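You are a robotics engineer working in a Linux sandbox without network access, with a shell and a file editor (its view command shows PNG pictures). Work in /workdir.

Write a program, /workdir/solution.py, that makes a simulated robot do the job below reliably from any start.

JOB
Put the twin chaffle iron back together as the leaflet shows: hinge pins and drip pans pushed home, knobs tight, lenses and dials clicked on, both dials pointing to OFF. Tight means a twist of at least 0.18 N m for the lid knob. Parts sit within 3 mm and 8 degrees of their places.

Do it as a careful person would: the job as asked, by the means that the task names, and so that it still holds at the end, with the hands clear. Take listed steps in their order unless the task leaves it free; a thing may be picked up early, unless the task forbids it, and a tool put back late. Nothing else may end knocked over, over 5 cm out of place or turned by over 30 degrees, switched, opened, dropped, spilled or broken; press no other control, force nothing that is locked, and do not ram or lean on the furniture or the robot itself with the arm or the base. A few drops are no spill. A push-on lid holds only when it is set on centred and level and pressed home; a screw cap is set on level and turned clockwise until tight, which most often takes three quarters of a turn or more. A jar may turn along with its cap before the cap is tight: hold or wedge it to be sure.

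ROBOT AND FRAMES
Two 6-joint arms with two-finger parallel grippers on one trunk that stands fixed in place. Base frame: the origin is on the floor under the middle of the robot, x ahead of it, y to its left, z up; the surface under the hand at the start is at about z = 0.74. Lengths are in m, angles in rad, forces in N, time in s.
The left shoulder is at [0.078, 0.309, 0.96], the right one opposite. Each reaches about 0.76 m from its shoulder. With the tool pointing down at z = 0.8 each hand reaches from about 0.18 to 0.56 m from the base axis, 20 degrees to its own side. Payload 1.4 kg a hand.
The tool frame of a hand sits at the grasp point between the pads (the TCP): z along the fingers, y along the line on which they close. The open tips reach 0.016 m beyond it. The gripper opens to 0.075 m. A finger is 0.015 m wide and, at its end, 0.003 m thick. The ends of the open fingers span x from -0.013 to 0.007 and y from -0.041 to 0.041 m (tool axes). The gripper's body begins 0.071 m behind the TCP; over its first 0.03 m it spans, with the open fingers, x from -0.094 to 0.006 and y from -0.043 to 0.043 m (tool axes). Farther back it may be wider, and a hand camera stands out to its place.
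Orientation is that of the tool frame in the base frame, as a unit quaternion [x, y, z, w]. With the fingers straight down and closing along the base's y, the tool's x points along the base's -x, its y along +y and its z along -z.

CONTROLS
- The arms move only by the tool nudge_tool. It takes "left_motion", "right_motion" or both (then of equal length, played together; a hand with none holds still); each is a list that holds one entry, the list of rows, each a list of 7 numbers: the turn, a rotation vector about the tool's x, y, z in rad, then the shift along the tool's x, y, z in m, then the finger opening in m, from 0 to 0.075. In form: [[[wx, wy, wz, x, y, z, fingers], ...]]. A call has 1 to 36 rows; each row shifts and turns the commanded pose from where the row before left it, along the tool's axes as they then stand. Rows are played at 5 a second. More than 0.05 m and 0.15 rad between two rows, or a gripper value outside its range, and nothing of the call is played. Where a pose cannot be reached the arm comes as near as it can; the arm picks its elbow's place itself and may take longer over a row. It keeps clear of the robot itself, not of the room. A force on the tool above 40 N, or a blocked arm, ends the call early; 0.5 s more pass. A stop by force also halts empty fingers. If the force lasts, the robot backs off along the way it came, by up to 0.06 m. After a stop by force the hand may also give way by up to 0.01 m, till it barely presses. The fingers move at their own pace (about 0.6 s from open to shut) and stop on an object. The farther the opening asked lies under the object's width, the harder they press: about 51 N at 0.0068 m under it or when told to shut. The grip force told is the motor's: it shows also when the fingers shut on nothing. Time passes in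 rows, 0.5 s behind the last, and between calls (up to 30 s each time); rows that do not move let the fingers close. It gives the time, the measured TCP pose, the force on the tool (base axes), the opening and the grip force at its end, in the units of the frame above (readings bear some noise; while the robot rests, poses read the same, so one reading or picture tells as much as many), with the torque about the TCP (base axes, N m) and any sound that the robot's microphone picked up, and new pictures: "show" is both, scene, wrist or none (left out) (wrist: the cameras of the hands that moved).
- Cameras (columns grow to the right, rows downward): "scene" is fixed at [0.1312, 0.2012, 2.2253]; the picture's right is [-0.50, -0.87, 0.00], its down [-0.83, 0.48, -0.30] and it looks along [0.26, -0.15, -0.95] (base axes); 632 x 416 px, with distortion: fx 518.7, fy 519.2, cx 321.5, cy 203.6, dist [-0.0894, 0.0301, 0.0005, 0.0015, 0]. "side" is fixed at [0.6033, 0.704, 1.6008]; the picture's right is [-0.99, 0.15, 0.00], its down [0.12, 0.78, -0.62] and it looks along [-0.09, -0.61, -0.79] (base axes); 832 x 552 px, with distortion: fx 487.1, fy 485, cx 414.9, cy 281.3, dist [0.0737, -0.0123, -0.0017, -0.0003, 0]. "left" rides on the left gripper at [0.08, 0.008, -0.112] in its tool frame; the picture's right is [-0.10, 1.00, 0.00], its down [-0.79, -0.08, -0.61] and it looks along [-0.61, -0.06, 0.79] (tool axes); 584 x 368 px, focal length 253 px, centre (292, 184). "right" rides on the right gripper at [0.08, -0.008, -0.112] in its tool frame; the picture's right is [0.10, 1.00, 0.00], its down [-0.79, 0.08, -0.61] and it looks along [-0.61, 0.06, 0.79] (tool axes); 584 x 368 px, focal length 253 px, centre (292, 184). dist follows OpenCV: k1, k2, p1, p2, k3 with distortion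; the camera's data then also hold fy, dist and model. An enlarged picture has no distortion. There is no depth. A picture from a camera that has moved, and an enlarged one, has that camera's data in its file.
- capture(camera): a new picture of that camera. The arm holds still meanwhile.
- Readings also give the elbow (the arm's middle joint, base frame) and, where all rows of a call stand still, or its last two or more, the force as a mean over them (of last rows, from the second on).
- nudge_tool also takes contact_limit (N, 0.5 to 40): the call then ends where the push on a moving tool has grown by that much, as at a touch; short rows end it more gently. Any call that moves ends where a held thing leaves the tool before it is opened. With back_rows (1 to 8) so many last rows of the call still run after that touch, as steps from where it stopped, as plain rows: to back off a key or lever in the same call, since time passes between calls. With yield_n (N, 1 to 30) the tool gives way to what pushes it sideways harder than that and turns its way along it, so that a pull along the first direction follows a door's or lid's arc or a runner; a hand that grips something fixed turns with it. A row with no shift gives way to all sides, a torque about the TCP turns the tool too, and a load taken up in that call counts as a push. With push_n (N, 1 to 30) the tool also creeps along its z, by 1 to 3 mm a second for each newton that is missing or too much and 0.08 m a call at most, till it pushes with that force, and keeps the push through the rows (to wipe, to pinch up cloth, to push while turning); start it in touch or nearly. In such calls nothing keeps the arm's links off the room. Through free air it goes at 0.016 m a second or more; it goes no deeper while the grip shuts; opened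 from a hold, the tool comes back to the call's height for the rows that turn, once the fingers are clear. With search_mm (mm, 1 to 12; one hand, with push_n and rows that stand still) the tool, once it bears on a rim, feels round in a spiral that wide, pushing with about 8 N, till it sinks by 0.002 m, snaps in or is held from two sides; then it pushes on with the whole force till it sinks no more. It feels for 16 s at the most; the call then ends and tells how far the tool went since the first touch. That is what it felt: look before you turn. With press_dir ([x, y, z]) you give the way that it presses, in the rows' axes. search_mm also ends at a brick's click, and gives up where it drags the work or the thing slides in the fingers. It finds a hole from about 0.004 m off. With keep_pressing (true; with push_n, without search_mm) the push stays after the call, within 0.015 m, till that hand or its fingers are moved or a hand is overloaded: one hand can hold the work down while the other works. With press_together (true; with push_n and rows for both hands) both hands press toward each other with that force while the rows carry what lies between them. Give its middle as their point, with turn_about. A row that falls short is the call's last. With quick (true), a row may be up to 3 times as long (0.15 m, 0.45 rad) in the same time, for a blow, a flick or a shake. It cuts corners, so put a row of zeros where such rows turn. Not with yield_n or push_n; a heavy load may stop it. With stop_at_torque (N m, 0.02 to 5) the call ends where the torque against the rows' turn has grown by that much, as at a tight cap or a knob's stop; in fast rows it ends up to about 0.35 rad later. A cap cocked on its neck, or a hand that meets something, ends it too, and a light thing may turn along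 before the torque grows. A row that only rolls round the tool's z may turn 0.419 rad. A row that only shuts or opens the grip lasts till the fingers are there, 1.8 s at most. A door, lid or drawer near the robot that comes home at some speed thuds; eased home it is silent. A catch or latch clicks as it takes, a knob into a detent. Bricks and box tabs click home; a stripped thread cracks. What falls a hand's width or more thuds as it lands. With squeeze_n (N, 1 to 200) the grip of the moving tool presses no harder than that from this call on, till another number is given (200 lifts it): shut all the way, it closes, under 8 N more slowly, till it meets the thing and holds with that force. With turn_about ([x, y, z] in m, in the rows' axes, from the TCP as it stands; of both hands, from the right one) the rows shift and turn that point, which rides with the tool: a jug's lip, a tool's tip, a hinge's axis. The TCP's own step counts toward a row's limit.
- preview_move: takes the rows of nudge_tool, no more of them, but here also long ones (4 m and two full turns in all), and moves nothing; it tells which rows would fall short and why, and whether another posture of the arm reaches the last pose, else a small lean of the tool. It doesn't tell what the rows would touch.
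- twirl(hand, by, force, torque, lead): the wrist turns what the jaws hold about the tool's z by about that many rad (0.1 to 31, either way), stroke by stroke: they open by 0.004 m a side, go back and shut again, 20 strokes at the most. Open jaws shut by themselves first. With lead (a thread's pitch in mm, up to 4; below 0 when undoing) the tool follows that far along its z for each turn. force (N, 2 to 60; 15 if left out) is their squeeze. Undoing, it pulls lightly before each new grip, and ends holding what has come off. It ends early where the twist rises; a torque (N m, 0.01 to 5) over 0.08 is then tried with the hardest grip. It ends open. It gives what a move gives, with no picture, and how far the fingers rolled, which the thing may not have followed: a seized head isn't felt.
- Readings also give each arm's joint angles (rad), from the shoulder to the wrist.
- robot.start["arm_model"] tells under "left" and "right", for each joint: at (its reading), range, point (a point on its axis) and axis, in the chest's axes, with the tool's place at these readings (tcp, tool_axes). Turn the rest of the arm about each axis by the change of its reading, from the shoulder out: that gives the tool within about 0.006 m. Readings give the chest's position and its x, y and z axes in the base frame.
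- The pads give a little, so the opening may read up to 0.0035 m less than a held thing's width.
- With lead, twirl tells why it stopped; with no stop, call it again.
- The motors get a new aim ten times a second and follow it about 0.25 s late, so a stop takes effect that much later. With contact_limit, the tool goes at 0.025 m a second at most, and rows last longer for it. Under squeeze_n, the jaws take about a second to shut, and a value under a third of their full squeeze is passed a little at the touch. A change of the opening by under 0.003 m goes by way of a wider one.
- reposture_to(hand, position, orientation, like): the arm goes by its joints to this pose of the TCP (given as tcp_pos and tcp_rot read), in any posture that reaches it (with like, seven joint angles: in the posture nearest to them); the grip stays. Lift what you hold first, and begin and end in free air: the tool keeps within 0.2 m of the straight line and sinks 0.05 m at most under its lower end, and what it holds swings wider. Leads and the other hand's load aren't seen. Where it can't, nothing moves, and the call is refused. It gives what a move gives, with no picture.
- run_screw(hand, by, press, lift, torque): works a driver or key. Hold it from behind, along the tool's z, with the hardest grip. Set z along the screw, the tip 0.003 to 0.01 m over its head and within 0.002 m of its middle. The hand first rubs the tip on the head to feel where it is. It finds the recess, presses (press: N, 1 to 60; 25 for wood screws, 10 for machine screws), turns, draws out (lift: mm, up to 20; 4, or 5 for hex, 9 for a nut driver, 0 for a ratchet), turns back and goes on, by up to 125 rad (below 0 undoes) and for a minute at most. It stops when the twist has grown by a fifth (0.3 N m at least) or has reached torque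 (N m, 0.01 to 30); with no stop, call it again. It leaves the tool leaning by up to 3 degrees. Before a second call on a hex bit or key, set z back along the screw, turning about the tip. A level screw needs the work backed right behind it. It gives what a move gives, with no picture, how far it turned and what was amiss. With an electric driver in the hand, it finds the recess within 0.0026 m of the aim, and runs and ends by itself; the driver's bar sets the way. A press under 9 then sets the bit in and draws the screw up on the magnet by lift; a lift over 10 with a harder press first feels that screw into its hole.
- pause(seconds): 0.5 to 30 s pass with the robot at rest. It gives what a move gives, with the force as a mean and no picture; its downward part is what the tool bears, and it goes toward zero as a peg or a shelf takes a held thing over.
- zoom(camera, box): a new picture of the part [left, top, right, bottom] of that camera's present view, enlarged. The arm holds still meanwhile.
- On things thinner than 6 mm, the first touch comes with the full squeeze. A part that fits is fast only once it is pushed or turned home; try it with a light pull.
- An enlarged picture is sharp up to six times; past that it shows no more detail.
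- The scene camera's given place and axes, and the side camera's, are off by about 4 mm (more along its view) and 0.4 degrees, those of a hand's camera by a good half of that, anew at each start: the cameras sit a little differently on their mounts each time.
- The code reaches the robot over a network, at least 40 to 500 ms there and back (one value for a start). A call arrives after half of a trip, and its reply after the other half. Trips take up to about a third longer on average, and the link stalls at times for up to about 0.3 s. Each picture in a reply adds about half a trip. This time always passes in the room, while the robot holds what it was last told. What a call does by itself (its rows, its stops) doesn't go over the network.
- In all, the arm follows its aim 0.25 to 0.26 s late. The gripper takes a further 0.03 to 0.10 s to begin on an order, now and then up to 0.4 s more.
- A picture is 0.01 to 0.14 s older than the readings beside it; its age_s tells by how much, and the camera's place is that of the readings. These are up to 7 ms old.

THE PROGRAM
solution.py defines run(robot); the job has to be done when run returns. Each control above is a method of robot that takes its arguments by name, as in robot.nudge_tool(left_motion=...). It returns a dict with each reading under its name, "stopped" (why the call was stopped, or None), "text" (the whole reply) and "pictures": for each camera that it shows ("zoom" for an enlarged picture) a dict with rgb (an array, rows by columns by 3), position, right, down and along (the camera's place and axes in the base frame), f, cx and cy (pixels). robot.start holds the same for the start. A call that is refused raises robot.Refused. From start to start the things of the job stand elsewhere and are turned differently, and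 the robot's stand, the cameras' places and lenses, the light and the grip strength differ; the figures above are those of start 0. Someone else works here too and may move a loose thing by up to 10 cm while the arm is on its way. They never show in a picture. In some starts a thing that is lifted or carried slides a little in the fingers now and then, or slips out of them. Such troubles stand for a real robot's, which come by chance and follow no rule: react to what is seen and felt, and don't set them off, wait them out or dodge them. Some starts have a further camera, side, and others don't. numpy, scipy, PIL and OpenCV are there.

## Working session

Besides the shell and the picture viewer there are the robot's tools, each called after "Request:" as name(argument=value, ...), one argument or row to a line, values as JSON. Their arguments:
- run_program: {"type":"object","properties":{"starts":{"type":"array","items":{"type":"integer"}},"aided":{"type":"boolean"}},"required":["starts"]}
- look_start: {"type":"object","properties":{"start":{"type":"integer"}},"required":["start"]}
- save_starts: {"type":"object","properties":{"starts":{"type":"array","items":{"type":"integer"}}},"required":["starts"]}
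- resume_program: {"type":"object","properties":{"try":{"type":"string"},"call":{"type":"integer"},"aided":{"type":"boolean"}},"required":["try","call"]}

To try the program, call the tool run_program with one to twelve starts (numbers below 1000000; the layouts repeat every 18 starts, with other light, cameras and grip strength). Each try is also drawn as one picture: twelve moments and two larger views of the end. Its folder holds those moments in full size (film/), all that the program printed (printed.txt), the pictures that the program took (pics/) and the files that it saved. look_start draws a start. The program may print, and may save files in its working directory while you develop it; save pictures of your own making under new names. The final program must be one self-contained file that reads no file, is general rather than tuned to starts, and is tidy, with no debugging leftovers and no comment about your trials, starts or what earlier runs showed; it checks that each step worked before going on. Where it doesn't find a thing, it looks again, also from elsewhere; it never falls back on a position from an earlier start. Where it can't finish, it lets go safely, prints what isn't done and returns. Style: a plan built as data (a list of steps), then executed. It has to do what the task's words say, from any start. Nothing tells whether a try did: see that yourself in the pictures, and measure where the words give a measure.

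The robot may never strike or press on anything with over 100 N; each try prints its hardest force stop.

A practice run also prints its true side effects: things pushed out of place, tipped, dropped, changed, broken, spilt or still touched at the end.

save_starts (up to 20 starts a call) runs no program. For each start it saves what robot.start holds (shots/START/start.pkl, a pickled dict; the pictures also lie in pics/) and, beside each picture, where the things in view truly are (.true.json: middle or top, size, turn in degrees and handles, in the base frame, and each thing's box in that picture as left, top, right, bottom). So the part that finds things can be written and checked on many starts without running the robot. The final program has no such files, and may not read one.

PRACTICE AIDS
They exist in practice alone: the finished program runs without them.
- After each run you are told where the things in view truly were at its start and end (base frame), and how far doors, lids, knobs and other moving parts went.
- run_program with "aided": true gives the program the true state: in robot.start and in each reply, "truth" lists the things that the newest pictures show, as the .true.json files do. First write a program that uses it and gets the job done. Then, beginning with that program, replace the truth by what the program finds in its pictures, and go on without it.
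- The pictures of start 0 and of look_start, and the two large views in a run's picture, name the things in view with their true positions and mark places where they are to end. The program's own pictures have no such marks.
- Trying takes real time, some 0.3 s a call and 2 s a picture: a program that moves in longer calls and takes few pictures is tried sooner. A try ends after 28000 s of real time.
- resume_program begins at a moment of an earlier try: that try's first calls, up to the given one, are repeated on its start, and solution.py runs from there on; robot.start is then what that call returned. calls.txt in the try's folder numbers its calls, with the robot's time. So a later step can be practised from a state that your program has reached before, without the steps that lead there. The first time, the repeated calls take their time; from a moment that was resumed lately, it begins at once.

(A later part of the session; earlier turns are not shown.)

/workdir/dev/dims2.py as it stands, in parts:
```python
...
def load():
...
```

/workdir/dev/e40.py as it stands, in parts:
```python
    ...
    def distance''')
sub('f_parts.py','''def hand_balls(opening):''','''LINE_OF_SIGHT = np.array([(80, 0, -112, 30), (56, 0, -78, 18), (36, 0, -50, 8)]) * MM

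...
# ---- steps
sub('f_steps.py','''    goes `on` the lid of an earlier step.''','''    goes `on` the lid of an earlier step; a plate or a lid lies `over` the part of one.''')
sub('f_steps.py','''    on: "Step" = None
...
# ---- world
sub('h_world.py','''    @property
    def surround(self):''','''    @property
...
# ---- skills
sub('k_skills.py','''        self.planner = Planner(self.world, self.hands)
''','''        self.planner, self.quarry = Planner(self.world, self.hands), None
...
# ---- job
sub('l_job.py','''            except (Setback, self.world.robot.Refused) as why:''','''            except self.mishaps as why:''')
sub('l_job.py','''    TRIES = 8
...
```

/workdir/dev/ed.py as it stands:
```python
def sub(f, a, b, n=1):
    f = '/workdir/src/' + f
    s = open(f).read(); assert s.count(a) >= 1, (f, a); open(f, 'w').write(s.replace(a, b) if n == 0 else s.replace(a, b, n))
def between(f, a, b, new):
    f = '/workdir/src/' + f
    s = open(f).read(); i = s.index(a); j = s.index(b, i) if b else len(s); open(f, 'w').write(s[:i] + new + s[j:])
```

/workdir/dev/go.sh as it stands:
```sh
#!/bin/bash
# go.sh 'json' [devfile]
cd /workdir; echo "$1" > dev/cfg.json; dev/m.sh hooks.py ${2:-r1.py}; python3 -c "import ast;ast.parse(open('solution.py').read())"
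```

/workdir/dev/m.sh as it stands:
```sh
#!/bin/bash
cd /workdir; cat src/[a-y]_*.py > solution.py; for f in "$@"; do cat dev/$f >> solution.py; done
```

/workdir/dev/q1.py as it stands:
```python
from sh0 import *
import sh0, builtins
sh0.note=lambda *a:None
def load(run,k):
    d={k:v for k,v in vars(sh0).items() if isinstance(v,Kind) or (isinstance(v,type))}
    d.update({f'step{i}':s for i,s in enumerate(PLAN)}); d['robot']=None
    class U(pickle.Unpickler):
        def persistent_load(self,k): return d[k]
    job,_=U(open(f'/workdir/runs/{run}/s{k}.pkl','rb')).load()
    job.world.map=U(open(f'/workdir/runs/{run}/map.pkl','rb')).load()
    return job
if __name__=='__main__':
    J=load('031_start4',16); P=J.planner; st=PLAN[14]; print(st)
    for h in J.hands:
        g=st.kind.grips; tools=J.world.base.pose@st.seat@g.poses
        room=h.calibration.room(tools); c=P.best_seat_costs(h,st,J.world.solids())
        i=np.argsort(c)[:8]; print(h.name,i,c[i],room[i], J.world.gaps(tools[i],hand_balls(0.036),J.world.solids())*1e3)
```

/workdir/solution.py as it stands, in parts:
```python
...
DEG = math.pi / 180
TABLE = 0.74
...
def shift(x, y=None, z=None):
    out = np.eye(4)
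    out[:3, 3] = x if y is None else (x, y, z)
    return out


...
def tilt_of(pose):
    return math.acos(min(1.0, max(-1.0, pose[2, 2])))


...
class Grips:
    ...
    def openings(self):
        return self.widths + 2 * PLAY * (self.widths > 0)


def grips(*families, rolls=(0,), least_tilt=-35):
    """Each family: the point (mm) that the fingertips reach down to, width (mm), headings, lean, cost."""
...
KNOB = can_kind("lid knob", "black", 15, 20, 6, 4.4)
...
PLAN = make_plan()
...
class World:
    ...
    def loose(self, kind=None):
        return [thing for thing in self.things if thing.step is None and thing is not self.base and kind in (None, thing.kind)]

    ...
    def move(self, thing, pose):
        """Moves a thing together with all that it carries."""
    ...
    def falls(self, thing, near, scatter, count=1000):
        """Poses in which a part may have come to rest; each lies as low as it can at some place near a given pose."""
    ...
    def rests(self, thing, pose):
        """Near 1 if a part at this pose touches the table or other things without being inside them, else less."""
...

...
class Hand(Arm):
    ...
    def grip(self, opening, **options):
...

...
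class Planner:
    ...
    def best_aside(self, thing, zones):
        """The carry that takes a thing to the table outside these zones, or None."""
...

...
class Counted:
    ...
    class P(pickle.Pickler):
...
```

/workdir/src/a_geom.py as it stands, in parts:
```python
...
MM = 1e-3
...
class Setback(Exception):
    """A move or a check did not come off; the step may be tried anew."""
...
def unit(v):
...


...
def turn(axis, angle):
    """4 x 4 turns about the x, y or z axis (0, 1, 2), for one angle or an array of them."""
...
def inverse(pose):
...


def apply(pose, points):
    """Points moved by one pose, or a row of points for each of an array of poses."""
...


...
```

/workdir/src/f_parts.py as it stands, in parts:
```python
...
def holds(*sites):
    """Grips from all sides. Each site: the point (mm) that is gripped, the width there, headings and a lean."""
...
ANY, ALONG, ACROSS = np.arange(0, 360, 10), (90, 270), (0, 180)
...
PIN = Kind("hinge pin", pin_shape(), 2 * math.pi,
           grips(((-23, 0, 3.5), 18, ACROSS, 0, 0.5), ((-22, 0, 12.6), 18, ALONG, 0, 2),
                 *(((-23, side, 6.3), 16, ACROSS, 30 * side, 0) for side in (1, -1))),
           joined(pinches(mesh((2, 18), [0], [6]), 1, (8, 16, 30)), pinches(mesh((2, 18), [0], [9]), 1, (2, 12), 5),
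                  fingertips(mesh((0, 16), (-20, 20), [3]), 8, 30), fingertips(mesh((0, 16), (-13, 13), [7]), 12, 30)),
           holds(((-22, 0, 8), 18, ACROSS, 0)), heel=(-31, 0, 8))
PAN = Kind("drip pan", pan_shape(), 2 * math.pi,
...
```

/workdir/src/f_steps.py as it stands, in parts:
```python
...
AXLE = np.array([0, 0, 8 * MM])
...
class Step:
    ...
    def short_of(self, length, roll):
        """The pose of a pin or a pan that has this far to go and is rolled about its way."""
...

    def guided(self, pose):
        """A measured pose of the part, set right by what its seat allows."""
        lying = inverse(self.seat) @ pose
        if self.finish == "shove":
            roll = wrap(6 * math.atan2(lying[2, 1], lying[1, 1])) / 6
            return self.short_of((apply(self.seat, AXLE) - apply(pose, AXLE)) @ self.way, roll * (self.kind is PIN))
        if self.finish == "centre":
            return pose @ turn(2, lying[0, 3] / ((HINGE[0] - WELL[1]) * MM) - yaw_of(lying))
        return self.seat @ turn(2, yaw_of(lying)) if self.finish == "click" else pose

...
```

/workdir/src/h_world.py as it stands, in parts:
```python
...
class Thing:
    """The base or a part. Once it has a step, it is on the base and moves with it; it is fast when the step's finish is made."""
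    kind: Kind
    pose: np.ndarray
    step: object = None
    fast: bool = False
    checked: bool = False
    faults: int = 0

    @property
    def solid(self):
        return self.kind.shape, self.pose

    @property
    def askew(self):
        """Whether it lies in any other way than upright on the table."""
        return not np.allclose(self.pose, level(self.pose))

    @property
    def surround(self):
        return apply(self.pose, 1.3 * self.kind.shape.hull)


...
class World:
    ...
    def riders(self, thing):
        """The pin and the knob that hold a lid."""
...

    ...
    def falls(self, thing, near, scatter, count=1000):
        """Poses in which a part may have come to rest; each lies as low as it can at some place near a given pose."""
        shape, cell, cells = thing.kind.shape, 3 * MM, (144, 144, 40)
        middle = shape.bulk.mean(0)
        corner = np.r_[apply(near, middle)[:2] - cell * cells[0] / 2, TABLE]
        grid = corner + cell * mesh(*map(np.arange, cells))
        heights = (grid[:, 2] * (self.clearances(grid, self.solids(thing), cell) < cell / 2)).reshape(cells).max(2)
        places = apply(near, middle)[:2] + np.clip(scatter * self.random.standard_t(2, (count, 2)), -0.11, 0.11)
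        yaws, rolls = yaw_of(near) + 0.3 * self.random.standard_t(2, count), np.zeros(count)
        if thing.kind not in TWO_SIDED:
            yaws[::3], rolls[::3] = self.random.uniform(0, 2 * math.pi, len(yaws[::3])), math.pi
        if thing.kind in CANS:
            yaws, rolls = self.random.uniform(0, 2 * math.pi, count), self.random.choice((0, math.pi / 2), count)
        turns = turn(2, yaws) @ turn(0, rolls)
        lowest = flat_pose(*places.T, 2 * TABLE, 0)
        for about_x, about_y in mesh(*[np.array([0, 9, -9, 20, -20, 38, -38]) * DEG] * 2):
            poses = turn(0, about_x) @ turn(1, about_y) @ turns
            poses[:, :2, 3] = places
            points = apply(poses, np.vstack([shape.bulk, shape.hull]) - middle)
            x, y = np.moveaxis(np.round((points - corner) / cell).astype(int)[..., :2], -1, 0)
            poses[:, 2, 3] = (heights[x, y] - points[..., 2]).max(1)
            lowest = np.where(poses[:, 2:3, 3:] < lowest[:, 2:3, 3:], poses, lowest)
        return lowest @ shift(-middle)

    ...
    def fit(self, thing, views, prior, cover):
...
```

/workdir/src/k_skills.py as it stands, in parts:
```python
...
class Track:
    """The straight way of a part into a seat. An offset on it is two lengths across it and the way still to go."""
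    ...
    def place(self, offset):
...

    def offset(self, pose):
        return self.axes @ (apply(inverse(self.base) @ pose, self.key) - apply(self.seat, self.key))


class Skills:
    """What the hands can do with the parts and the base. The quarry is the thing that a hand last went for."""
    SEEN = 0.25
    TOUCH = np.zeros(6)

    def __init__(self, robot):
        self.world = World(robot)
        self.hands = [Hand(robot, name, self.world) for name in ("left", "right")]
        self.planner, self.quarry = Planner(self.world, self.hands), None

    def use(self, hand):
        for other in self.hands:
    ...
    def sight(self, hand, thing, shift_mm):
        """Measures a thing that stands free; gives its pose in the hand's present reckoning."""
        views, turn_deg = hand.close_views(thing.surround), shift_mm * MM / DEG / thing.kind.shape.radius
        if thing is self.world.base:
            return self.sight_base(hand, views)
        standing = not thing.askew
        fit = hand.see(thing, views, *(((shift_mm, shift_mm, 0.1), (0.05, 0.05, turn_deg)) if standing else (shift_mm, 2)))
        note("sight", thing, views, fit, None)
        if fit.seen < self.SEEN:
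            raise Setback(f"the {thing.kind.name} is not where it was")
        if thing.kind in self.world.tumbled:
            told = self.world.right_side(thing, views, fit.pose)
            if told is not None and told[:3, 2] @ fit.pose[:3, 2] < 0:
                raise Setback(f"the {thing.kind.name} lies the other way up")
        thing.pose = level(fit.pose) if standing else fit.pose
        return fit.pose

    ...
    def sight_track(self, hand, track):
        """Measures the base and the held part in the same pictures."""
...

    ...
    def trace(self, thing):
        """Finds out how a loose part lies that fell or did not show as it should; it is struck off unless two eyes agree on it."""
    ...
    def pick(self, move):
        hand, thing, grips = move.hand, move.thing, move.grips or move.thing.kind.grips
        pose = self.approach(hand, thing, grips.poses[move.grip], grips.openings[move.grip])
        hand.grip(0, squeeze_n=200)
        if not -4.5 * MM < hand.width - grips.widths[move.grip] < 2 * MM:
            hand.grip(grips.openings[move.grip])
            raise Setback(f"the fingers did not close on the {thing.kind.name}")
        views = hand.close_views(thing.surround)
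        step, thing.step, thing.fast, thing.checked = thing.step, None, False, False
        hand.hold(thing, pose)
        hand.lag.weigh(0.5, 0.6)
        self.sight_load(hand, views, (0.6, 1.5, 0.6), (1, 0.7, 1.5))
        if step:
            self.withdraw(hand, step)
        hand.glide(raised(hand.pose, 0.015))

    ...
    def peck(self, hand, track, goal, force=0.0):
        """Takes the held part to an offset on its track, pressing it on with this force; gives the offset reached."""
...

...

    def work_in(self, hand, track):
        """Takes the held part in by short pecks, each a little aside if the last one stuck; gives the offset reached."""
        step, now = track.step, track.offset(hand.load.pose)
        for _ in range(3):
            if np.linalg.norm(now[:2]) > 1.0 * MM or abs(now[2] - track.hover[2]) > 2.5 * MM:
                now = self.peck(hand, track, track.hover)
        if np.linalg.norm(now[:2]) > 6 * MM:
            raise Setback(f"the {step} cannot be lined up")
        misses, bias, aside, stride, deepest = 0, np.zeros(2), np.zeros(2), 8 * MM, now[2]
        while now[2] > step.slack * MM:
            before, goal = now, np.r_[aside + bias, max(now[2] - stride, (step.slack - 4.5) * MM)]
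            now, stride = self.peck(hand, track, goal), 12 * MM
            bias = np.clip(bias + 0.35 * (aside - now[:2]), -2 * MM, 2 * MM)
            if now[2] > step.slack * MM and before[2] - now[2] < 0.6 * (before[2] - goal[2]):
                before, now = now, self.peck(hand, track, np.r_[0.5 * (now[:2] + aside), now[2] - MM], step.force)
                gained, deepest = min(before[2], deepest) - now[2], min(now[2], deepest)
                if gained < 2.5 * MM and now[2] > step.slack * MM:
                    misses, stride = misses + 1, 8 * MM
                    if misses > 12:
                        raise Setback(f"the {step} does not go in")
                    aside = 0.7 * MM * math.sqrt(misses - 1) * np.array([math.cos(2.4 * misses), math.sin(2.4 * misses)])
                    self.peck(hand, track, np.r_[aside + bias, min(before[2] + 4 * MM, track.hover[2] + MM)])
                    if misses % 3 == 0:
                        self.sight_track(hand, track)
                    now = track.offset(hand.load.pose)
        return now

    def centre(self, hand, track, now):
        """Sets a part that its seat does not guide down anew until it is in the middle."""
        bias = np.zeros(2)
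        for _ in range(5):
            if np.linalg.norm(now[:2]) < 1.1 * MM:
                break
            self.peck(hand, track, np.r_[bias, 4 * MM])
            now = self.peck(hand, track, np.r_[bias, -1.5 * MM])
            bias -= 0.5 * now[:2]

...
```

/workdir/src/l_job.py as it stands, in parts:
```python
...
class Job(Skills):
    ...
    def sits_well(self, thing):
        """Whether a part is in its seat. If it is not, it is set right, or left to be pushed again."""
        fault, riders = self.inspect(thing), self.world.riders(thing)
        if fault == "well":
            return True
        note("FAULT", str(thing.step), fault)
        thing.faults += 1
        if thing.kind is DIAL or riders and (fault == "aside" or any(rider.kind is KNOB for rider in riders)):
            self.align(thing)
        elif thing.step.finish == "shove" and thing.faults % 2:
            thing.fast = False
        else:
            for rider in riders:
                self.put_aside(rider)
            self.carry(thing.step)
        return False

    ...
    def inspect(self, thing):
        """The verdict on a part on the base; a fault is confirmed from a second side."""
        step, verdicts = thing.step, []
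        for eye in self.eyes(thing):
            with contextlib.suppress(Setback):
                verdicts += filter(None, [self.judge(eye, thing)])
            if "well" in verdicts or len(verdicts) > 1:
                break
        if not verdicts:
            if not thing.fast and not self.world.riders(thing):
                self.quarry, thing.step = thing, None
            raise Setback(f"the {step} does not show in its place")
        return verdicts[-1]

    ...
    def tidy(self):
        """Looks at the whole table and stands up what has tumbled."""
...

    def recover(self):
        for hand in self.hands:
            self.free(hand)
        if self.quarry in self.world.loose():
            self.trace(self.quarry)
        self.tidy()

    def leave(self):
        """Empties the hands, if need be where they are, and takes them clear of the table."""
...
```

```bash
cd /workdir; grep -B3 -A3 -E "^ seated.*heat dial seen=0\.[0-3]" runs/040_start36/log.txt runs/041_start45/log.txt | cut -d/ -f3- | cut -c1-170 | head -70
```

```text
log.txt-   TEXT heard: snap
log.txt-  peck [-0.3  0.   0. ] 3 found [ 0.8  0.5 -0.7]
log.txt-  weight -0.29
log.txt: seated #216 heat dial seen=0.00 n=0 shows=None d [-0.9 -0.4  0.2 -0.4  0.3 -3.3] sd [ 1.5  5.7 15.3]
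log.txt: seated #218 heat dial seen=0.00 n=0 shows=None d [-0.9 -0.5  0.2 -0.3  0.1 -3.3] sd [ 1.5  5.7 15.3]
log.txt- seated #220 heat dial seen=0.79 n=298 shows=None d [ 0.4 -0.3 -0.1  0.3 -0.1 -1.9] sd [0.2 0.1 0.3]
log.txt-  offset heat dial right [0. 0. 0.] 0.0 -1.9 0.2
log.txt-STATE s18 call=878 t=1863 cpu=172
--
log.txt-  offset hinge pin scene [ 0.5 -0.   0. ] 0.0 0.0 2.1
log.txt- seated #252 heat dial seen=0.89 n=154 shows=None d [-0.3 -0.2 -0.   0.4 -0.6 -0. ] sd [0.5 0.7 3.7]
log.txt-  offset heat dial scene [-0.  0.  0.] 0.0 1.1 0.7
log.txt: seated #254 heat dial seen=0.00 n=0 shows=None d [-0.8 -0.6  0.3 -0.4  0.4 -1.3] sd [ 1.5  5.7 15.3]
log.txt- seated #256 drip pan seen=0.73 n=154 shows=None d [ 0.4  0.9 -0.3 -1.   0.3 -0.3] sd [0.7 0.9 4.5]
log.txt-  offset drip pan scene [ 0.   0.4 -0. ] 0.0 0.0 0.9
log.txt- seated #258 drip pan seen=0.79 n=166 shows=None d [ 0.7  1.1 -0.5 -1.5 -0.5 -0.1] sd [0.6 1.4 4.5]
log.txt-  offset drip pan scene [0.  0.4 0. ] 0.0 0.0 1.4
log.txt- seated #260 hinge pin seen=0.64 n=212 shows=None d [ 0.  -0.6 -1.2  0.3 -2.9 -2.4] sd [0.6 0.1 0.5]
log.txt-  offset hinge pin right [-0.1  0.  -0. ] 0.0 -0.0 0.6
log.txt: seated #262 heat dial seen=0.00 n=0 shows=None d [-0.7 -0.6  0.2 -0.1  0.5 -1.9] sd [ 1.5  5.7 15.3]
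log.txt: seated #264 heat dial seen=0.00 n=0 shows=None d [-0.8 -0.6  0.2 -0.4  0.4 -1.3] sd [ 1.5  5.7 15.3]
log.txt- seated #266 heat dial seen=0.81 n=296 shows=None d [ 0.4 -0.3 -0.2  0.4 -0.1  0.1] sd [0.2 0.1 0.3]
log.txt-  offset heat dial right [-0. -0.  0.] 0.0 -1.8 0.2
log.txt- seated #268 drip pan seen=0.66 n=252 shows=None d [ 0.7  1.  -0.1  0.3  1.   0.2] sd [0.2 0.2 0.4]
--
log.txt-  weight -0.41
log.txt- seated #212 heat dial seen=0.95 n=178 shows=None d [-0.4 -0.3  0.   0.4 -0.9 -2.8] sd [1.1 0.6 3.8]
log.txt-  offset heat dial scene [ 0.  0. -0.] 0.0 -2.8 1.1
log.txt: seated #214 heat dial seen=0.00 n=0 shows=None d [-0.8 -0.5  0.1 -0.1  0.   0.6] sd [ 3.7  2.3 15.6]
log.txt- seated #216 heat dial seen=0.65 n=238 shows=None d [ 0.1 -0.1  0.6 -0.1 -0.8  2.2] sd [0.2 0.2 0.3]
log.txt-  offset heat dial right [-0. -0.  0.] 0.0 -0.6 0.2
log.txt-STATE s18 call=881 t=1983 cpu=229
--
log.txt-  offset hinge pin scene [-0.1  0.  -0. ] 0.0 0.0 0.5
log.txt- seated #254 heat dial seen=0.93 n=190 shows=None d [-0.4  0.3 -0.  -0.2 -0.9  0. ] sd [1.  0.3 3.6]
log.txt-  offset heat dial scene [-0. -0.  0.] 0.0 -2.7 1.0
log.txt: seated #256 heat dial seen=0.00 n=0 shows=None d [-1.  -0.3  0.1  0.3  0.4 -2.1] sd [ 3.7  2.3 15.6]
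log.txt- seated #258 drip pan seen=0.89 n=180 shows=None d [-0.2  0.5 -0.1  0.6  0.3 -0.2] sd [1.1 0.2 3.9]
log.txt-  offset drip pan scene [-0.  -0.1  0. ] 0.0 0.0 1.1
log.txt- seated #260 drip pan seen=0.82 n=148 shows=None d [-0.   1.1 -0.3 -0.8  0.4  0.1] sd [1.2 0.4 4.5]
log.txt-  offset drip pan scene [-0.  -0.2 -0. ] 0.0 0.0 1.2
log.txt: seated #262 heat dial seen=0.00 n=0 shows=None d [-1.  -0.3  0.1  0.2  0.5 -2.3] sd [ 3.7  2.3 15.6]
log.txt: seated #264 heat dial seen=0.00 n=0 shows=None d [-1.  -0.4  0.1  0.1  0.8 -2.3] sd [ 3.7  2.3 15.6]
log.txt- seated #266 heat dial seen=0.72 n=298 shows=None d [ 0.3  0.1  0.7 -0.1 -0.5 -1. ] sd [0.1 0.1 0.3]
log.txt-  offset heat dial right [0. 0. 0.] 0.0 -1.5 0.1
log.txt- seated #268 drip pan seen=0.67 n=250 shows=None d [ 1.7  0.4 -0.9 -0.7  1.3 -0.3] sd [0.2 0.2 0.4]
```

```bash
cd /workdir/dev; cp -r ../src /tmp/src_bak10; cat > e56.py <<'EOF'
from ed import *
between('k_skills.py','    def work_in(','    def centre(','''    def work_in(self, hand, track):
        """Takes the held part in by short pecks, each a little aside if the last one stuck; gives the offset reached."""
        step, now = track.step, track.offset(hand.load.pose)
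        for _ in range(3):
            if np.linalg.norm(now[:2]) > 1.0 * MM or abs(now[2] - track.hover[2]) > 2.5 * MM:
                now = self.peck(hand, track, track.hover)
        if np.linalg.norm(now[:2]) > 6 * MM:
            raise Setback(f"the {step} cannot be lined up")
        misses, bias, aside, stride, deepest = 0, np.zeros(2), np.zeros(2), 8 * MM, now[2]
        while now[2] > step.slack * MM:
            before, goal = now, np.r_[aside + bias, max(now[2] - stride, (step.slack - 4.5) * MM)]
            now, stride = self.peck(hand, track, goal), 12 * MM
            bias = np.clip(bias + 0.35 * (aside - now[:2]), -2 * MM, 2 * MM)
            if now[2] > step.slack * MM and before[2] - now[2] < 0.6 * (before[2] - goal[2]):
                before, now = now, self.peck(hand, track, np.r_[0.5 * (now[:2] + aside), now[2] - MM], step.force)
                gained, deepest = min(before[2], deepest) - now[2], min(now[2], deepest)
                if gained < 2.5 * MM and now[2] > step.slack * MM:
                    misses, stride = misses + 1, 8 * MM
                    if misses > 15:
                        raise Setback(f"the {step} does not go in")
                    aside = track.aside(misses, hand.pose @ hand.mount)
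                    self.peck(hand, track, np.r_[aside + bias, min(before[2] + 4 * MM, track.hover[2] + MM)])
                    if misses % 3 == 0 or step.kind is PIN:
                        self.sight_track(hand, track)
                    now = track.offset(hand.load.pose)
            elif step.finish == "shove" and np.linalg.norm(now[:2] - aside) > 4.5 * MM:
                raise Setback(f"the {step} has swung aside")
        return now

''')
sub('k_skills.py','''        return self.axes @ (apply(inverse(self.base) @ pose, self.key) - apply(self.seat, self.key))
''','''        return self.axes @ (apply(inverse(self.base) @ pose, self.key) - apply(self.seat, self.key))

    def aside(self, misses, camera):
        """Where to try after so many misses: on a spiral, drawn out along the line of sight, for depth is seen least well."""
        sight = self.axes[:2] @ unit(apply(inverse(self.base) @ self.place(self.hover), self.key) - (inverse(self.base) @ camera)[:3, 3])
        spiral = 0.6 * MM * math.sqrt(misses - 1) * np.array([math.cos(2.4 * misses), math.sin(2.4 * misses)])
        return spiral + 1.2 * sight * (sight @ spiral)
''')
sub('k_skills.py','''        if fit.seen < self.SEEN:
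            raise Setback(f"the {step} does not show in its place")''','''        if fit.seen < self.SEEN_IN_PLACE:
            thing.unseen += fit.count > 25
            raise Setback(f"the {step} does not show in its place")''')
sub('k_skills.py','    SEEN = 0.25\n','    SEEN, SEEN_IN_PLACE = 0.25, 0.35\n')
sub('k_skills.py','step, thing.step, thing.fast, thing.checked = thing.step, None, False, False','step, thing.step, thing.fast, thing.checked, thing.unseen = thing.step, None, False, False, 0')
sub('h_world.py','    faults: int = 0\n','    faults: int = 0\n    unseen: int = 0\n')
sub('h_world.py','''        turns = turn(2, yaws) @ turn(0, rolls)
''','''        turns = turn(2, yaws) @ turn(0, rolls)
        if thing.kind is PIN:
            turns[::5] = turns[::5] @ turn(1, -math.pi / 2)
''')
sub('f_parts.py','''           holds(((-22, 0, 8), 18, ACROSS, 0)), heel''','''           holds(*(((-22, 0, 8), 16 if lean % 60 else 18, ACROSS, lean) for lean in range(0, 180, 30))), heel''')
sub('f_steps.py','''    def guided(self''','''    def holds(self, pose):
        """Whether a part at this pose is in the seat, or partly in."""
        length, marks = np.clip((self.seat - pose)[:3, 3] @ self.way, 0, self.entry * MM), np.array([AXLE, np.array(self.key) * MM])
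        return np.abs(apply(pose, marks) - apply(self.short_of(length, 0), marks)).max() < 4 * MM

    def guided(self''')
sub('l_job.py','''        if fault == "well":
            return True''','''        if fault == "well":
            thing.unseen = 0
            return True''')
sub('l_job.py','''        step, verdicts = thing.step, []
''','''        verdicts = []
''')
sub('l_job.py','''            if not thing.fast and not self.world.riders(thing):
                self.quarry, thing.step = thing, None
            raise Setback(f"the {step} does not show in its place")''','''            raise Setback(f"the {thing.step} does not show in its place")''')
sub('l_job.py','''    def recover(self):''','''    def account_for(self, thing):
        """Traces a part that keeps failing to show in its place; it keeps its step only if it is found there after all."""
        step, thing.step, thing.unseen = thing.step, None, 0
        if self.trace(thing) and step.holds(inverse(self.world.base.pose) @ thing.pose):
            thing.step = step

    def recover(self):''')
sub('l_job.py','''            self.trace(self.quarry)
        self.tidy()''','''            self.trace(self.quarry)
        for thing in [thing for thing in self.world.things if thing.unseen > 2 and not self.world.riders(thing)]:
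            self.account_for(thing)
        self.tidy()''')
EOF
python3 e56.py; cd ..; grep -nE " 22(2[0-9]|3[0-9])\.[0-9]" runs/045_start105/calls.txt | cut -c1-150; tail -3 runs/045_start105/calls.txt | cut -c1-150
```

```text
861:861 2220.8 s nudge_tool
862:862 2226.9 s nudge_tool
863:863 2227.3 s capture
864:864 2228.1 s zoom
865:865 2230.1 s nudge_tool
866:866 2233.2 s nudge_tool
867 2241.5 s nudge_tool
868 2247.2 s nudge_tool
869 2247.7 s capture
```

```bash
cd /workdir; dev/go.sh '{"drop":0.0,"pics":1,"fits":1,"resume":["045_start105",12],"steps":[11]}'
```

```text
(no output)
```

Request:
resume_program(
  try="045_start105",
  call=864,
  aided=true,
)

```text
start 105: the program ran to its end; ended at 2765 s after 230 calls; force stops 0; side effects: none; picture: runs/046_start105/film.png
truly, at the start (base frame, m): twin chaffle iron base middle [0.533, 0.016, 0.781], turned -92.0 degrees; heating ring middle [0.324, 0.288, 0.744], turned -162.0 degrees; lower waffle plate middle [0.479, 0.268, 0.748], turned -93.0 degrees; upper waffle plate middle [0.423, 0.431, 0.764], turned 139.0 degrees; teal iron lid middle [0.722, 0.438, 0.755], turned 123.0 degrees; hinge pin middle [0.688, -0.011, 0.748], turned 57.0 degrees; drip pan middle [0.658, 0.289, 0.75], turned -102.0 degrees; heating ring middle [0.325, -0.216, 0.744], turned 23.0 degrees; lower waffle plate middle [0.451, -0.226, 0.748], turned -89.0 degrees; upper waffle plate middle [0.379, -0.374, 0.764], turned 23.0 degrees; yellow iron lid middle [0.573, -0.383, 0.755], turned 80.0 degrees; hinge pin middle [0.701, -0.347, 0.748], turned -47.0 degrees; drip pan middle [0.709, -0.237, 0.75], turned -95.0 degrees; lid knob middle [0.3, 0.171, 0.75], turned 32.0 degrees; heat dial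 middle [0.392, 0.038, 0.749], turned 178.0 degrees; lamp lens middle [0.291, 0.113, 0.747], turned 62.0 degrees
truly, at the end (base frame, m): twin chaffle iron base middle [0.543, 0.169, 0.781], turned -92.0 degrees; heating ring middle [0.56, 0.242, 0.779], turned 146.0 degrees; lower waffle plate middle [0.541, 0.245, 0.795], turned -95.0 degrees; upper waffle plate middle [0.57, 0.242, 0.82], turned -93.0 degrees; teal iron lid middle [0.575, 0.238, 0.832], turned -106.0 degrees; hinge pin middle [0.654, 0.061, 0.782], turned 3.0 degrees; drip pan middle [0.585, 0.397, 0.75], turned -80.0 degrees; heating ring middle [0.554, 0.096, 0.778], turned -39.0 degrees; lower waffle plate middle [0.533, 0.104, 0.796], turned -102.0 degrees; upper waffle plate middle [0.56, 0.096, 0.832], turned -90.0 degrees; yellow iron lid middle [0.55, 0.083, 0.825], turned -177.0 degrees; hinge pin middle [0.641, 0.38, 0.748], turned 86.0 degrees; drip pan middle [0.709, -0.237, 0.75], turned -95.0 degrees; lid knob middle [0.3, 0.171, 0.75], turned 32.0 degrees; heat dial middle [0.392, 0.038, 0.749], turned 178.0 degrees; lamp lens middle [0.291, 0.113, 0.747], turned 62.0 degrees
Setback while trying to fit the hinge pin (right): the hinge pin (right) does not show in its place
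Setback while trying to fit the hinge pin (right): the hinge pin (right) does not show in its place
Setback while trying to fit the hinge pin (right): the base is not where it was
Setback while trying to fit the hinge pin (right): the fingers did not close on the hinge pin
Setback while trying to fit the hinge pin (right): the hinge pin cannot be put aside
Setback while trying to fit the hinge pin (right): the hinge pin cannot be put aside
Setback while trying to fit the hinge pin (right): the hinge pin cannot be put aside
Setback while trying to fit the hinge pin (right): the hinge pin cannot be put aside
Setback while trying to fit the hinge pin (right): the hinge pin cannot be put aside
Setback while trying to fit the hinge pin (right): the hinge pin cannot be put aside
GAVEUP fit the hinge pin (right)
```

```bash
cd /workdir; grep -v "survey" runs/046_start105/log.txt | cut -c1-200 | head -150
```

```text
STATE s11 call=864 t=0 cpu=2
  push left 1.9 -18.6
 base #1 base seen=0.57 n=167 shows=None d [ 1.7 -6.4 -0.  -0.   0.  -0.2] sd [0.3 0.2 0.4]
 seated #2 hinge pin seen=0.31 n=116 shows=None d [ 1.5  1.4  0.7 -0.2  0.  -1.1] sd [0.6 0.5 0.7]
  SETBACK fit the hinge pin (right) the hinge pin (right) does not show in its place t=2247 call=870
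  TRUTH-ODD teal iron lid [0.574, 0.236, 0.832] yaw -107.0 tilt 6
  TRUTH-ODD hinge pin [0.652, 0.059, 0.782] yaw 2.0 tilt 0
  TRUTH-ODD lower waffle plate [0.531, 0.099, 0.796] yaw -95.0 tilt 5
  TRUTH-ODD upper waffle plate [0.559, 0.095, 0.832] yaw -88.0 tilt 16
  TRUTH-ODD yellow iron lid [0.556, 0.084, 0.828] yaw -145.0 tilt 15
  TRUTH-ODD hinge pin [0.641, 0.38, 0.748] yaw 86.0 tilt 180
  push right 2.0 -18.6
 base #3 base seen=0.46 n=122 shows=None d [ 0.3  0.8 -0.1  0.1  0.  -0.3] sd [0.4 0.2 0.5]
 seated #4 hinge pin seen=0.29 n=194 shows=None d [ 0.   1.4 -0.  -1.9 -1.9  3.1] sd [0.7 0.1 0.6]
  SETBACK fit the hinge pin (right) the hinge pin (right) does not show in its place t=2289 call=889
  TRUTH-ODD teal iron lid [0.574, 0.236, 0.832] yaw -107.0 tilt 6
  TRUTH-ODD hinge pin [0.652, 0.059, 0.782] yaw 2.0 tilt 0
  TRUTH-ODD lower waffle plate [0.531, 0.099, 0.796] yaw -95.0 tilt 5
  TRUTH-ODD upper waffle plate [0.559, 0.095, 0.832] yaw -88.0 tilt 16
  TRUTH-ODD yellow iron lid [0.556, 0.084, 0.828] yaw -145.0 tilt 15
  TRUTH-ODD hinge pin [0.641, 0.38, 0.748] yaw 86.0 tilt 180
  push right 2.3 -18.6
 base #5 base seen=0.21 n=178 shows=None d [ 1.1  0.4  1.2  0.1 -0.  -0.7] sd [0.4 0.2 0.2]
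  SETBACK fit the hinge pin (right) the base is not where it was t=2331 call=908
  TRUTH-ODD teal iron lid [0.574, 0.236, 0.832] yaw -107.0 tilt 6
  TRUTH-ODD hinge pin [0.652, 0.059, 0.782] yaw 2.0 tilt 0
  TRUTH-ODD lower waffle plate [0.531, 0.099, 0.796] yaw -95.0 tilt 5
  TRUTH-ODD upper waffle plate [0.559, 0.095, 0.832] yaw -88.0 tilt 16
  TRUTH-ODD yellow iron lid [0.556, 0.084, 0.828] yaw -145.0 tilt 15
  TRUTH-ODD hinge pin [0.641, 0.38, 0.748] yaw 86.0 tilt 180
  push left 2.4 -18.6
 base #6 base seen=0.55 n=124 shows=None d [ 0.2  1.  -0.3 -0.   0.1 -0.7] sd [0.4 0.5 0.3]
 seated #7 hinge pin seen=0.47 n=71 shows=None d [-0.1 -0.3 -0.5 -0.1 -0.3 -0.1] sd [1.  1.2 1. ]
  shove 3 [-9.7  1.6  0.4]
 base #8 base seen=0.51 n=107 shows=None d [-0.3  0.4 -0.2  0.   0.   0.2] sd [0.5 0.5 0.3]
  wide 0.26 0.4 [  0.7   5.7   4.8  -1.2 -12.6   3.4]
 seated #9 yellow lid seen=0.40 n=924 shows=None d [ -1.7   1.3   9.3   9.5 -14.1   5.8] sd [0.1 0.1 0.1]
  offset yellow lid left [ 0.5 -3.5  9.6] 16.6 -0.7 0.1
 base #10 base seen=0.38 n=102 shows=None d [-0.3 -1.3 -0.4  0.   0.1  0.4] sd [0.2 0.1 0.2]
 seated #11 yellow lid seen=0.59 n=1578 shows=None d [-1.   2.5  1.  -1.3  1.1  2.4] sd [0.1 0.  0.1]
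  offset yellow lid left [-2.  -4.5 11.1] 15.0 -2.6 0.1
  FAULT yellow lid (right) high t=2397 call=940
MOVE t=2397 aside hinge pin ('right', 371.1, [0.626, 0.085], 'grip', 148, 'tilt', 41, ([0.46, -0.1], 0))
 sight #12 hinge pin seen=0.37 n=138 shows=None d [-1.9  3.2 -9.6  1.6  1.5 -1.6] sd [0.6 0.1 0.8]
 sight #13 hinge pin seen=0.35 n=72 shows=None d [-0.7  2.8  0.3  1.5  0.8 -1.3] sd [0.6 0.2 0.8]
  SETBACK fit the hinge pin (right) the fingers did not close on the hinge pin t=2441 call=954
  TRUTH-ODD teal iron lid [0.575, 0.238, 0.832] yaw -106.0 tilt 6
  TRUTH-ODD hinge pin [0.654, 0.061, 0.782] yaw 3.0 tilt 0
  TRUTH-ODD lower waffle plate [0.533, 0.104, 0.796] yaw -102.0 tilt 5
  TRUTH-ODD upper waffle plate [0.56, 0.096, 0.832] yaw -90.0 tilt 17
  TRUTH-ODD yellow iron lid [0.55, 0.083, 0.825] yaw -177.0 tilt 17
  TRUTH-ODD hinge pin [0.641, 0.38, 0.748] yaw 86.0 tilt 180
 base #14 base seen=0.44 n=105 shows=None d [-0.6  0.1 -0.4 -0.   0.1 -0.1] sd [0.2 0.1 0.2]
 seated #15 yellow lid seen=0.60 n=1579 shows=None d [ 0.5  0.6 -0.8  1.4 -0.9  3.3] sd [0.1 0.  0.1]
  offset yellow lid left [-2.4 -4.1 10.5] 16.6 -3.0 0.1
 base #16 base seen=0.57 n=154 shows=None d [ 1.2  0.8 -0.6  0.   0.1 -0.6] sd [0.3 0.2 0.3]
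 seated #17 yellow lid seen=0.52 n=1367 shows=None d [ 0.1 -0.1 -0.1  0.3  0.1 -0.2] sd [0.  0.1 0.1]
  offset yellow lid left [-2.2 -4.1 11.1] 16.8 -3.0 0.1
  FAULT yellow lid (right) high t=2487 call=976
MOVE t=2487 aside hinge pin None
  SETBACK fit the hinge pin (right) the hinge pin cannot be put aside t=2487 call=976
  TRUTH-ODD teal iron lid [0.575, 0.238, 0.832] yaw -106.0 tilt 6
  TRUTH-ODD hinge pin [0.654, 0.061, 0.782] yaw 3.0 tilt 0
  TRUTH-ODD lower waffle plate [0.533, 0.104, 0.796] yaw -102.0 tilt 5
  TRUTH-ODD upper waffle plate [0.56, 0.096, 0.832] yaw -90.0 tilt 17
  TRUTH-ODD yellow iron lid [0.55, 0.083, 0.825] yaw -177.0 tilt 17
  TRUTH-ODD hinge pin [0.641, 0.38, 0.748] yaw 86.0 tilt 180
 base #18 base seen=0.37 n=91 shows=None d [-1.   0.2 -0.4 -0.   0.1 -0.2] sd [0.2 0.2 0.2]
 seated #19 yellow lid seen=0.59 n=1569 shows=None d [ 0.3  0.2 -1.  -0.2  0.1  0.1] sd [0.1 0.  0.1]
  offset yellow lid left [-2.5 -3.8 10.5] 16.6 -3.1 0.1
    look left located=False innov [0. 0. 0. 0. 0. 0.]
 base #20 base seen=0.44 n=248 shows=None d [ 0.5 -0.2 -0.2  0.1  0.1  0. ] sd [0.2 0.2 0.1]
 seated #21 yellow lid seen=0.61 n=1372 shows=None d [ 0.  -0.8 -0.3 -0.9 -0.2  1.6] sd [0.1 0.1 0.1]
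  offset yellow lid left [-1.8 -3.9 10.6] 16.2 -2.5 0.1
  FAULT yellow lid (right) high t=2532 call=998
MOVE t=2532 aside hinge pin None
  SETBACK fit the hinge pin (right) the hinge pin cannot be put aside t=2532 call=998
  TRUTH-ODD teal iron lid [0.575, 0.238, 0.832] yaw -106.0 tilt 6
  TRUTH-ODD hinge pin [0.654, 0.061, 0.782] yaw 3.0 tilt 0
  TRUTH-ODD lower waffle plate [0.533, 0.104, 0.796] yaw -102.0 tilt 5
  TRUTH-ODD upper waffle plate [0.56, 0.096, 0.832] yaw -90.0 tilt 17
  TRUTH-ODD yellow iron lid [0.55, 0.083, 0.825] yaw -177.0 tilt 17
  TRUTH-ODD hinge pin [0.641, 0.38, 0.748] yaw 86.0 tilt 180
 base #22 base seen=0.40 n=98 shows=None d [-0.9 -0.2 -0.2 -0.   0.  -0. ] sd [0.2 0.2 0.2]
 seated #23 yellow lid seen=0.60 n=1574 shows=None d [ 0.1  0.9 -0.4  0.2 -0.5  2.1] sd [0.1 0.  0.1]
  offset yellow lid left [-2.6 -3.8 10.3] 16.7 -3.2 0.1
 base #24 base seen=0.44 n=243 shows=None d [ 0.7  0.4 -0.3 -0.   0.2  0.1] sd [0.1 0.2 0.1]
 seated #25 yellow lid seen=0.64 n=1331 shows=None d [-0.4 -1.1 -0.1 -0.   0.6 -3.4] sd [0.  0.1 0. ]
  offset yellow lid right [-1.6 -4.5 10.6] 16.4 -2.4 0.1
  FAULT yellow lid (right) high t=2599 call=1023
MOVE t=2599 aside hinge pin None
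  SETBACK fit the hinge pin (right) the hinge pin cannot be put aside t=2599 call=1023
  TRUTH-ODD teal iron lid [0.575, 0.238, 0.832] yaw -106.0 tilt 6
  TRUTH-ODD hinge pin [0.654, 0.061, 0.782] yaw 3.0 tilt 0
  TRUTH-ODD lower waffle plate [0.533, 0.104, 0.796] yaw -102.0 tilt 5
  TRUTH-ODD upper waffle plate [0.56, 0.096, 0.832] yaw -90.0 tilt 17
  TRUTH-ODD yellow iron lid [0.55, 0.083, 0.825] yaw -177.0 tilt 17
  TRUTH-ODD hinge pin [0.641, 0.38, 0.748] yaw 86.0 tilt 180
 base #26 base seen=0.39 n=95 shows=None d [-0.6 -0.  -0.3 -0.   0.  -0. ] sd [0.2 0.2 0.2]
 seated #27 yellow lid seen=0.60 n=1574 shows=None d [ 0.3  0.9 -0.4 -0.1 -0.5  3.8] sd [0.1 0.  0.1]
  offset yellow lid left [-2.4 -4.2 10.4] 16.7 -3.1 0.1
 base #28 base seen=0.57 n=346 shows=None d [ 0.1  0.3 -0.   0.1  0.1 -0.2] sd [0.1 0.1 0.2]
 seated #29 yellow lid seen=0.72 n=1636 shows=None d [ 0.9 -0.3  0.4  0.1 -0.6 -0.5] sd [0.  0.  0.1]
  offset yellow lid left [-2.3 -3.5 11. ] 17.2 -3.0 0.0
  FAULT yellow lid (right) high t=2648 call=1045
MOVE t=2648 aside hinge pin None
  SETBACK fit the hinge pin (right) the hinge pin cannot be put aside t=2648 call=1045
  TRUTH-ODD teal iron lid [0.575, 0.238, 0.832] yaw -106.0 tilt 6
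  TRUTH-ODD hinge pin [0.654, 0.061, 0.782] yaw 3.0 tilt 0
  TRUTH-ODD lower waffle plate [0.533, 0.104, 0.796] yaw -102.0 tilt 5
  TRUTH-ODD upper waffle plate [0.56, 0.096, 0.832] yaw -90.0 tilt 17
  TRUTH-ODD yellow iron lid [0.55, 0.083, 0.825] yaw -177.0 tilt 17
  TRUTH-ODD hinge pin [0.641, 0.38, 0.748] yaw 86.0 tilt 180
 base #30 base seen=0.38 n=97 shows=None d [-0.9 -0.1 -0.3 -0.   0.  -0. ] sd [0.2 0.2 0.2]
 seated #31 yellow lid seen=0.59 n=1574 shows=None d [-0.3  0.2 -0.9 -0.6  0.1  3.1] sd [0.1 0.  0.1]
  offset yellow lid left [-2.5 -3.8 10.4] 16.7 -3.1 0.1
 base #32 base seen=0.62 n=402 shows=None d [ 0.1  0.8 -0.3  0.3  0.1 -0.1] sd [0.1 0.  0.2]
 seated #33 yellow lid seen=0.81 n=1526 shows=None d [ 0.6 -0.7  0.4 -0.6 -1.5  3.4] sd [0.  0.  0.1]
  offset yellow lid left [-2.1 -3.5 11.4] 17.3 -2.9 0.0
  FAULT yellow lid (right) high t=2698 call=1067
MOVE t=2698 aside hinge pin None
  SETBACK fit the hinge pin (right) the hinge pin cannot be put aside t=2698 call=1067
  TRUTH-ODD teal iron lid [0.575, 0.238, 0.832] yaw -106.0 tilt 6
  TRUTH-ODD hinge pin [0.654, 0.061, 0.782] yaw 3.0 tilt 0
  TRUTH-ODD lower waffle plate [0.533, 0.104, 0.796] yaw -102.0 tilt 5
  TRUTH-ODD upper waffle plate [0.56, 0.096, 0.832] yaw -90.0 tilt 17
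  TRUTH-ODD yellow iron lid [0.55, 0.083, 0.825] yaw -177.0 tilt 17
  TRUTH-ODD hinge pin [0.641, 0.38, 0.748] yaw 86.0 tilt 180
 base #34 base seen=0.33 n=92 shows=None d [-1.  -0.3 -0.3  0.   0.   0.1] sd [0.2 0.2 0.2]
 seated #35 yellow lid seen=0.59 n=1568 shows=None d [-0.5  0.5 -1.2 -0.5  0.5  2.3] sd [0.1 0.  0.1]
  offset yellow lid left [-2.7 -4.  10.5] 16.6 -3.3 0.1
    look left located=False innov [0. 0. 0. 0. 0. 0.]
 base #36 base seen=0.58 n=81 shows=None d [ 1.6 -0.  -0.6  0.1  0.1 -0.5] sd [0.6 1.1 0.4]
 seated #37 yellow lid seen=0.51 n=963 shows=None d [-0.3  4.  -0.6  2.   0.  -1. ] sd [0.1 0.4 0.1]
  offset yellow lid left [-6.5 -4.6 10.6] 18.0 -6.3 0.4
  FAULT yellow lid (right) high t=2744 call=1089
MOVE t=2744 aside hinge pin None
  SETBACK fit the hinge pin (right) the hinge pin cannot be put aside t=2744 call=1089
GAVEUP fit the hinge pin (right)
STATE s12 call=1089 t=2744 cpu=33
  TRUTH [0.543, 0.169] heating ring(-74,14,39|-122,0) lower plate(-76,-5,55|-3,4) upper plate(-74,24,80|-1,4) teal lid(-70,30,92|-14,6) hinge pin(104,115,42|95,0) heating ring(73,14,38|53,0) lower pla
END t=2765 cpu=34 mem=205
```

```bash
cd /workdir/dev; cat > e57.py <<'EOF'
from ed import *
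between('l_job.py','    def account_for(','    def recover(','''    def account_for(self, thing):
        """Traces a part that keeps failing to show in its place; it keeps its step unless it is found elsewhere."""
        step, pose, thing.step, thing.unseen = thing.step, thing.pose, None, 0
        if not self.trace(thing):
            thing.pose = pose
            self.world.things.append(thing)
        if thing.pose is pose or step.holds(inverse(self.world.base.pose) @ thing.pose):
            thing.step = step

''')
sub('l_job.py','if thing.unseen > 2 and not','if thing.step and thing.unseen > 2 and not')
sub('k_skills.py','''        if fit.seen < self.SEEN:
            raise Setback(f"the {thing.kind.name} is not where it was")''','''        if fit.seen < self.SEEN:
            thing.unseen += 1
            raise Setback(f"the {thing.kind.name} is not where it was")''')
sub('k_skills.py','''            hand.grip(grips.openings[move.grip])
''','''            hand.grip(grips.openings[move.grip])
            thing.unseen += 2
''')
EOF
python3 e57.py; cat > v3.py <<'EOF'
from q1 import *
import time
J=load('045_start105',11); W=J.world; P=J.planner
st=PLAN[10]; print(st)
h=J.hands[1]
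for s,g in ((PLAN[9],80),(PLAN[9],16),(PLAN[2],14),(PLAN[17],14)):
    tr=Track(s,s.seat,W.base.pose); cam=tr.place(tr.hover)@s.kind.grips.poses[g]@h.mount
    print(s,np.array([tr.aside(n,cam) for n in range(1,16)]).T.round(4)*1e3)
s=PLAN[9]
print([s.holds(p) for p in (s.seat,s.short_of(0.012,1.0),s.short_of(0.06,0),shift(0,0,0.01)@s.seat)],PLAN[11].holds(PLAN[11].seat),PLAN[11].holds(PLAN[11].seat@KNOB.flip))
pin=W.loose(PIN)[0]
t=time.time(); f=W.falls(pin,W.base.pose@s.seat,0.03); print('falls',time.time()-t,np.round(f[:10,2,0],2), f[0,:3,3])
for pose in (W.base.pose@shift(0.112,0.094,0.065)@turn(1,-math.pi/2), shift(0.45,-0.2,TABLE+0.031)@turn(1,-math.pi/2)):
    pin.pose=pose; print('rests',W.rests(pin,pose))
    t=time.time(); m=P.best_aside(pin,()); print(time.time()-t, m and (m.cost,m.hand.name,m.grips is not None,tilt_of(m.stopover)/DEG, m.stopover[2,0]))
EOF
python3 v3.py; cd ..; for r in 040 041 043 045; do echo $r; stat -c '%y %n' runs/${r}_*/solution.py | sort | head -1 | cut -c1-19; stat -c '%y' runs/${r}_*/calls.txt | sort | cut -c12-16 | tr '\n' ' '; echo; done
```

```text
lid knob (left)
hinge pin (right) [[ 0.  -0.1  0.7 -1.1  0.9 -0.1 -1.   1.7 -1.5  0.5  1.  -2.   2.  -0.9 -0.7]
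 [ 0.  -1.2  1.4 -0.6 -1.1  2.5 -2.7  1.4  1.  -3.1  3.7 -2.3 -0.5  3.3 -4.5]]
hinge pin (right) [[ 0.   0.1  0.5 -1.1  1.1 -0.4 -0.7  1.5 -1.6  0.8  0.6 -1.8  2.1 -1.3 -0.3]
 [ 0.  -0.6  0.7 -0.2 -0.7  1.3 -1.3  0.5  0.7 -1.6  1.8 -1.  -0.5  1.8 -2.2]]
lower plate (left) [[ 0.   0.1  0.5 -1.   1.1 -0.4 -0.6  1.5 -1.6  0.9  0.5 -1.7  2.1 -1.4 -0.1]
 [ 0.  -1.2  1.3 -0.3 -1.3  2.6 -2.5  1.   1.4 -3.3  3.5 -1.9 -1.   3.6 -4.4]]
drip pan (right) [[ 0.   0.1  0.6 -1.1  1.1 -0.4 -0.7  1.6 -1.8  0.9  0.6 -1.9  2.3 -1.4 -0.3]
 [ 0.  -0.6  0.7 -0.2 -0.7  1.3 -1.3  0.5  0.7 -1.6  1.8 -1.  -0.5  1.8 -2.2]]
[np.True_, np.True_, np.False_, np.False_] True False
falls 2.0193822383880615 [1.   0.28 0.   0.   0.54 1.   0.07 0.3  0.   0.42] [0.608 0.072 0.804]
rests 1.0
0.33324337005615234 (np.float64(421.4955497308645), 'right', True, 102.95253964222236, np.float64(0.9659258262890682))
rests 1.0
0.6711158752441406 (np.float64(20.286774030813724), 'right', True, 14.999999999999995, np.float64(0.2588190451025208))
040
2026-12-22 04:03:09
00:00 00:00 00:00 00:00 00:00 00:00 00:00 00:00 00:00 
041
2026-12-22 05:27:21
00:00 00:00 00:00 00:00 00:00 00:00 00:00 00:00 00:00 00:00 00:00 00:00 
043
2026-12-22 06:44:07
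00:00 00:00 00:00 00:00 00:00 00:00 00:00 00:00 00:00 00:00 
045
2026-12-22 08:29:30
00:00 00:00 00:00 00:00 00:00 00:00 
```

```bash
cd /workdir/dev; python3 build.py; cd ..; wc -l solution.py; python3 -c "
import importlib.util,time;t=time.time();s=importlib.util.spec_from_file_location('s','solution.py');m=importlib.util.module_from_spec(s);import sys;sys.modules['s']=m;s.loader.exec_module(m);print('ok',time.time()-t)"; grep -nE "note\(|open\(|pickle|truth" solution.py; head -40 solution.py; cp solution.py /tmp/final_v2.py; cp -r src /tmp/src_bak11
```

```text
2920 lines; longest 145 over 130: 28
2919 solution.py
ok 0.47697901725769043
"""Puts the twin chaffle iron together as its leaflet shows.

The scene camera maps the table top and finds the parts. The speckles of that map and the
edges of the iron tell each hand camera where it truly is, which corrects the arms' readings.
Every part is measured in the fingers, set in place by feel, and looked at afterwards.
"""
import contextlib
import functools
import itertools
import math
from dataclasses import dataclass, field

import cv2
import numpy as np
from scipy.ndimage import maximum_filter1d
from scipy.spatial import ConvexHull

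cv2.setNumThreads(1)

MM = 1e-3
DEG = math.pi / 180
TABLE = 0.74
UP = np.array([0.0, 0.0, 1.0])


class Setback(Exception):
    """A move or a check did not come off; the step may be tried anew."""


# ---------------------------------------------------------------- poses

def unit(v):
    v = np.asarray(v, float)
    return v / np.maximum(np.linalg.norm(v, axis=-1, keepdims=True), 1e-12)


def wrap(angle):
    return (angle + math.pi) % (2 * math.pi) - math.pi
```

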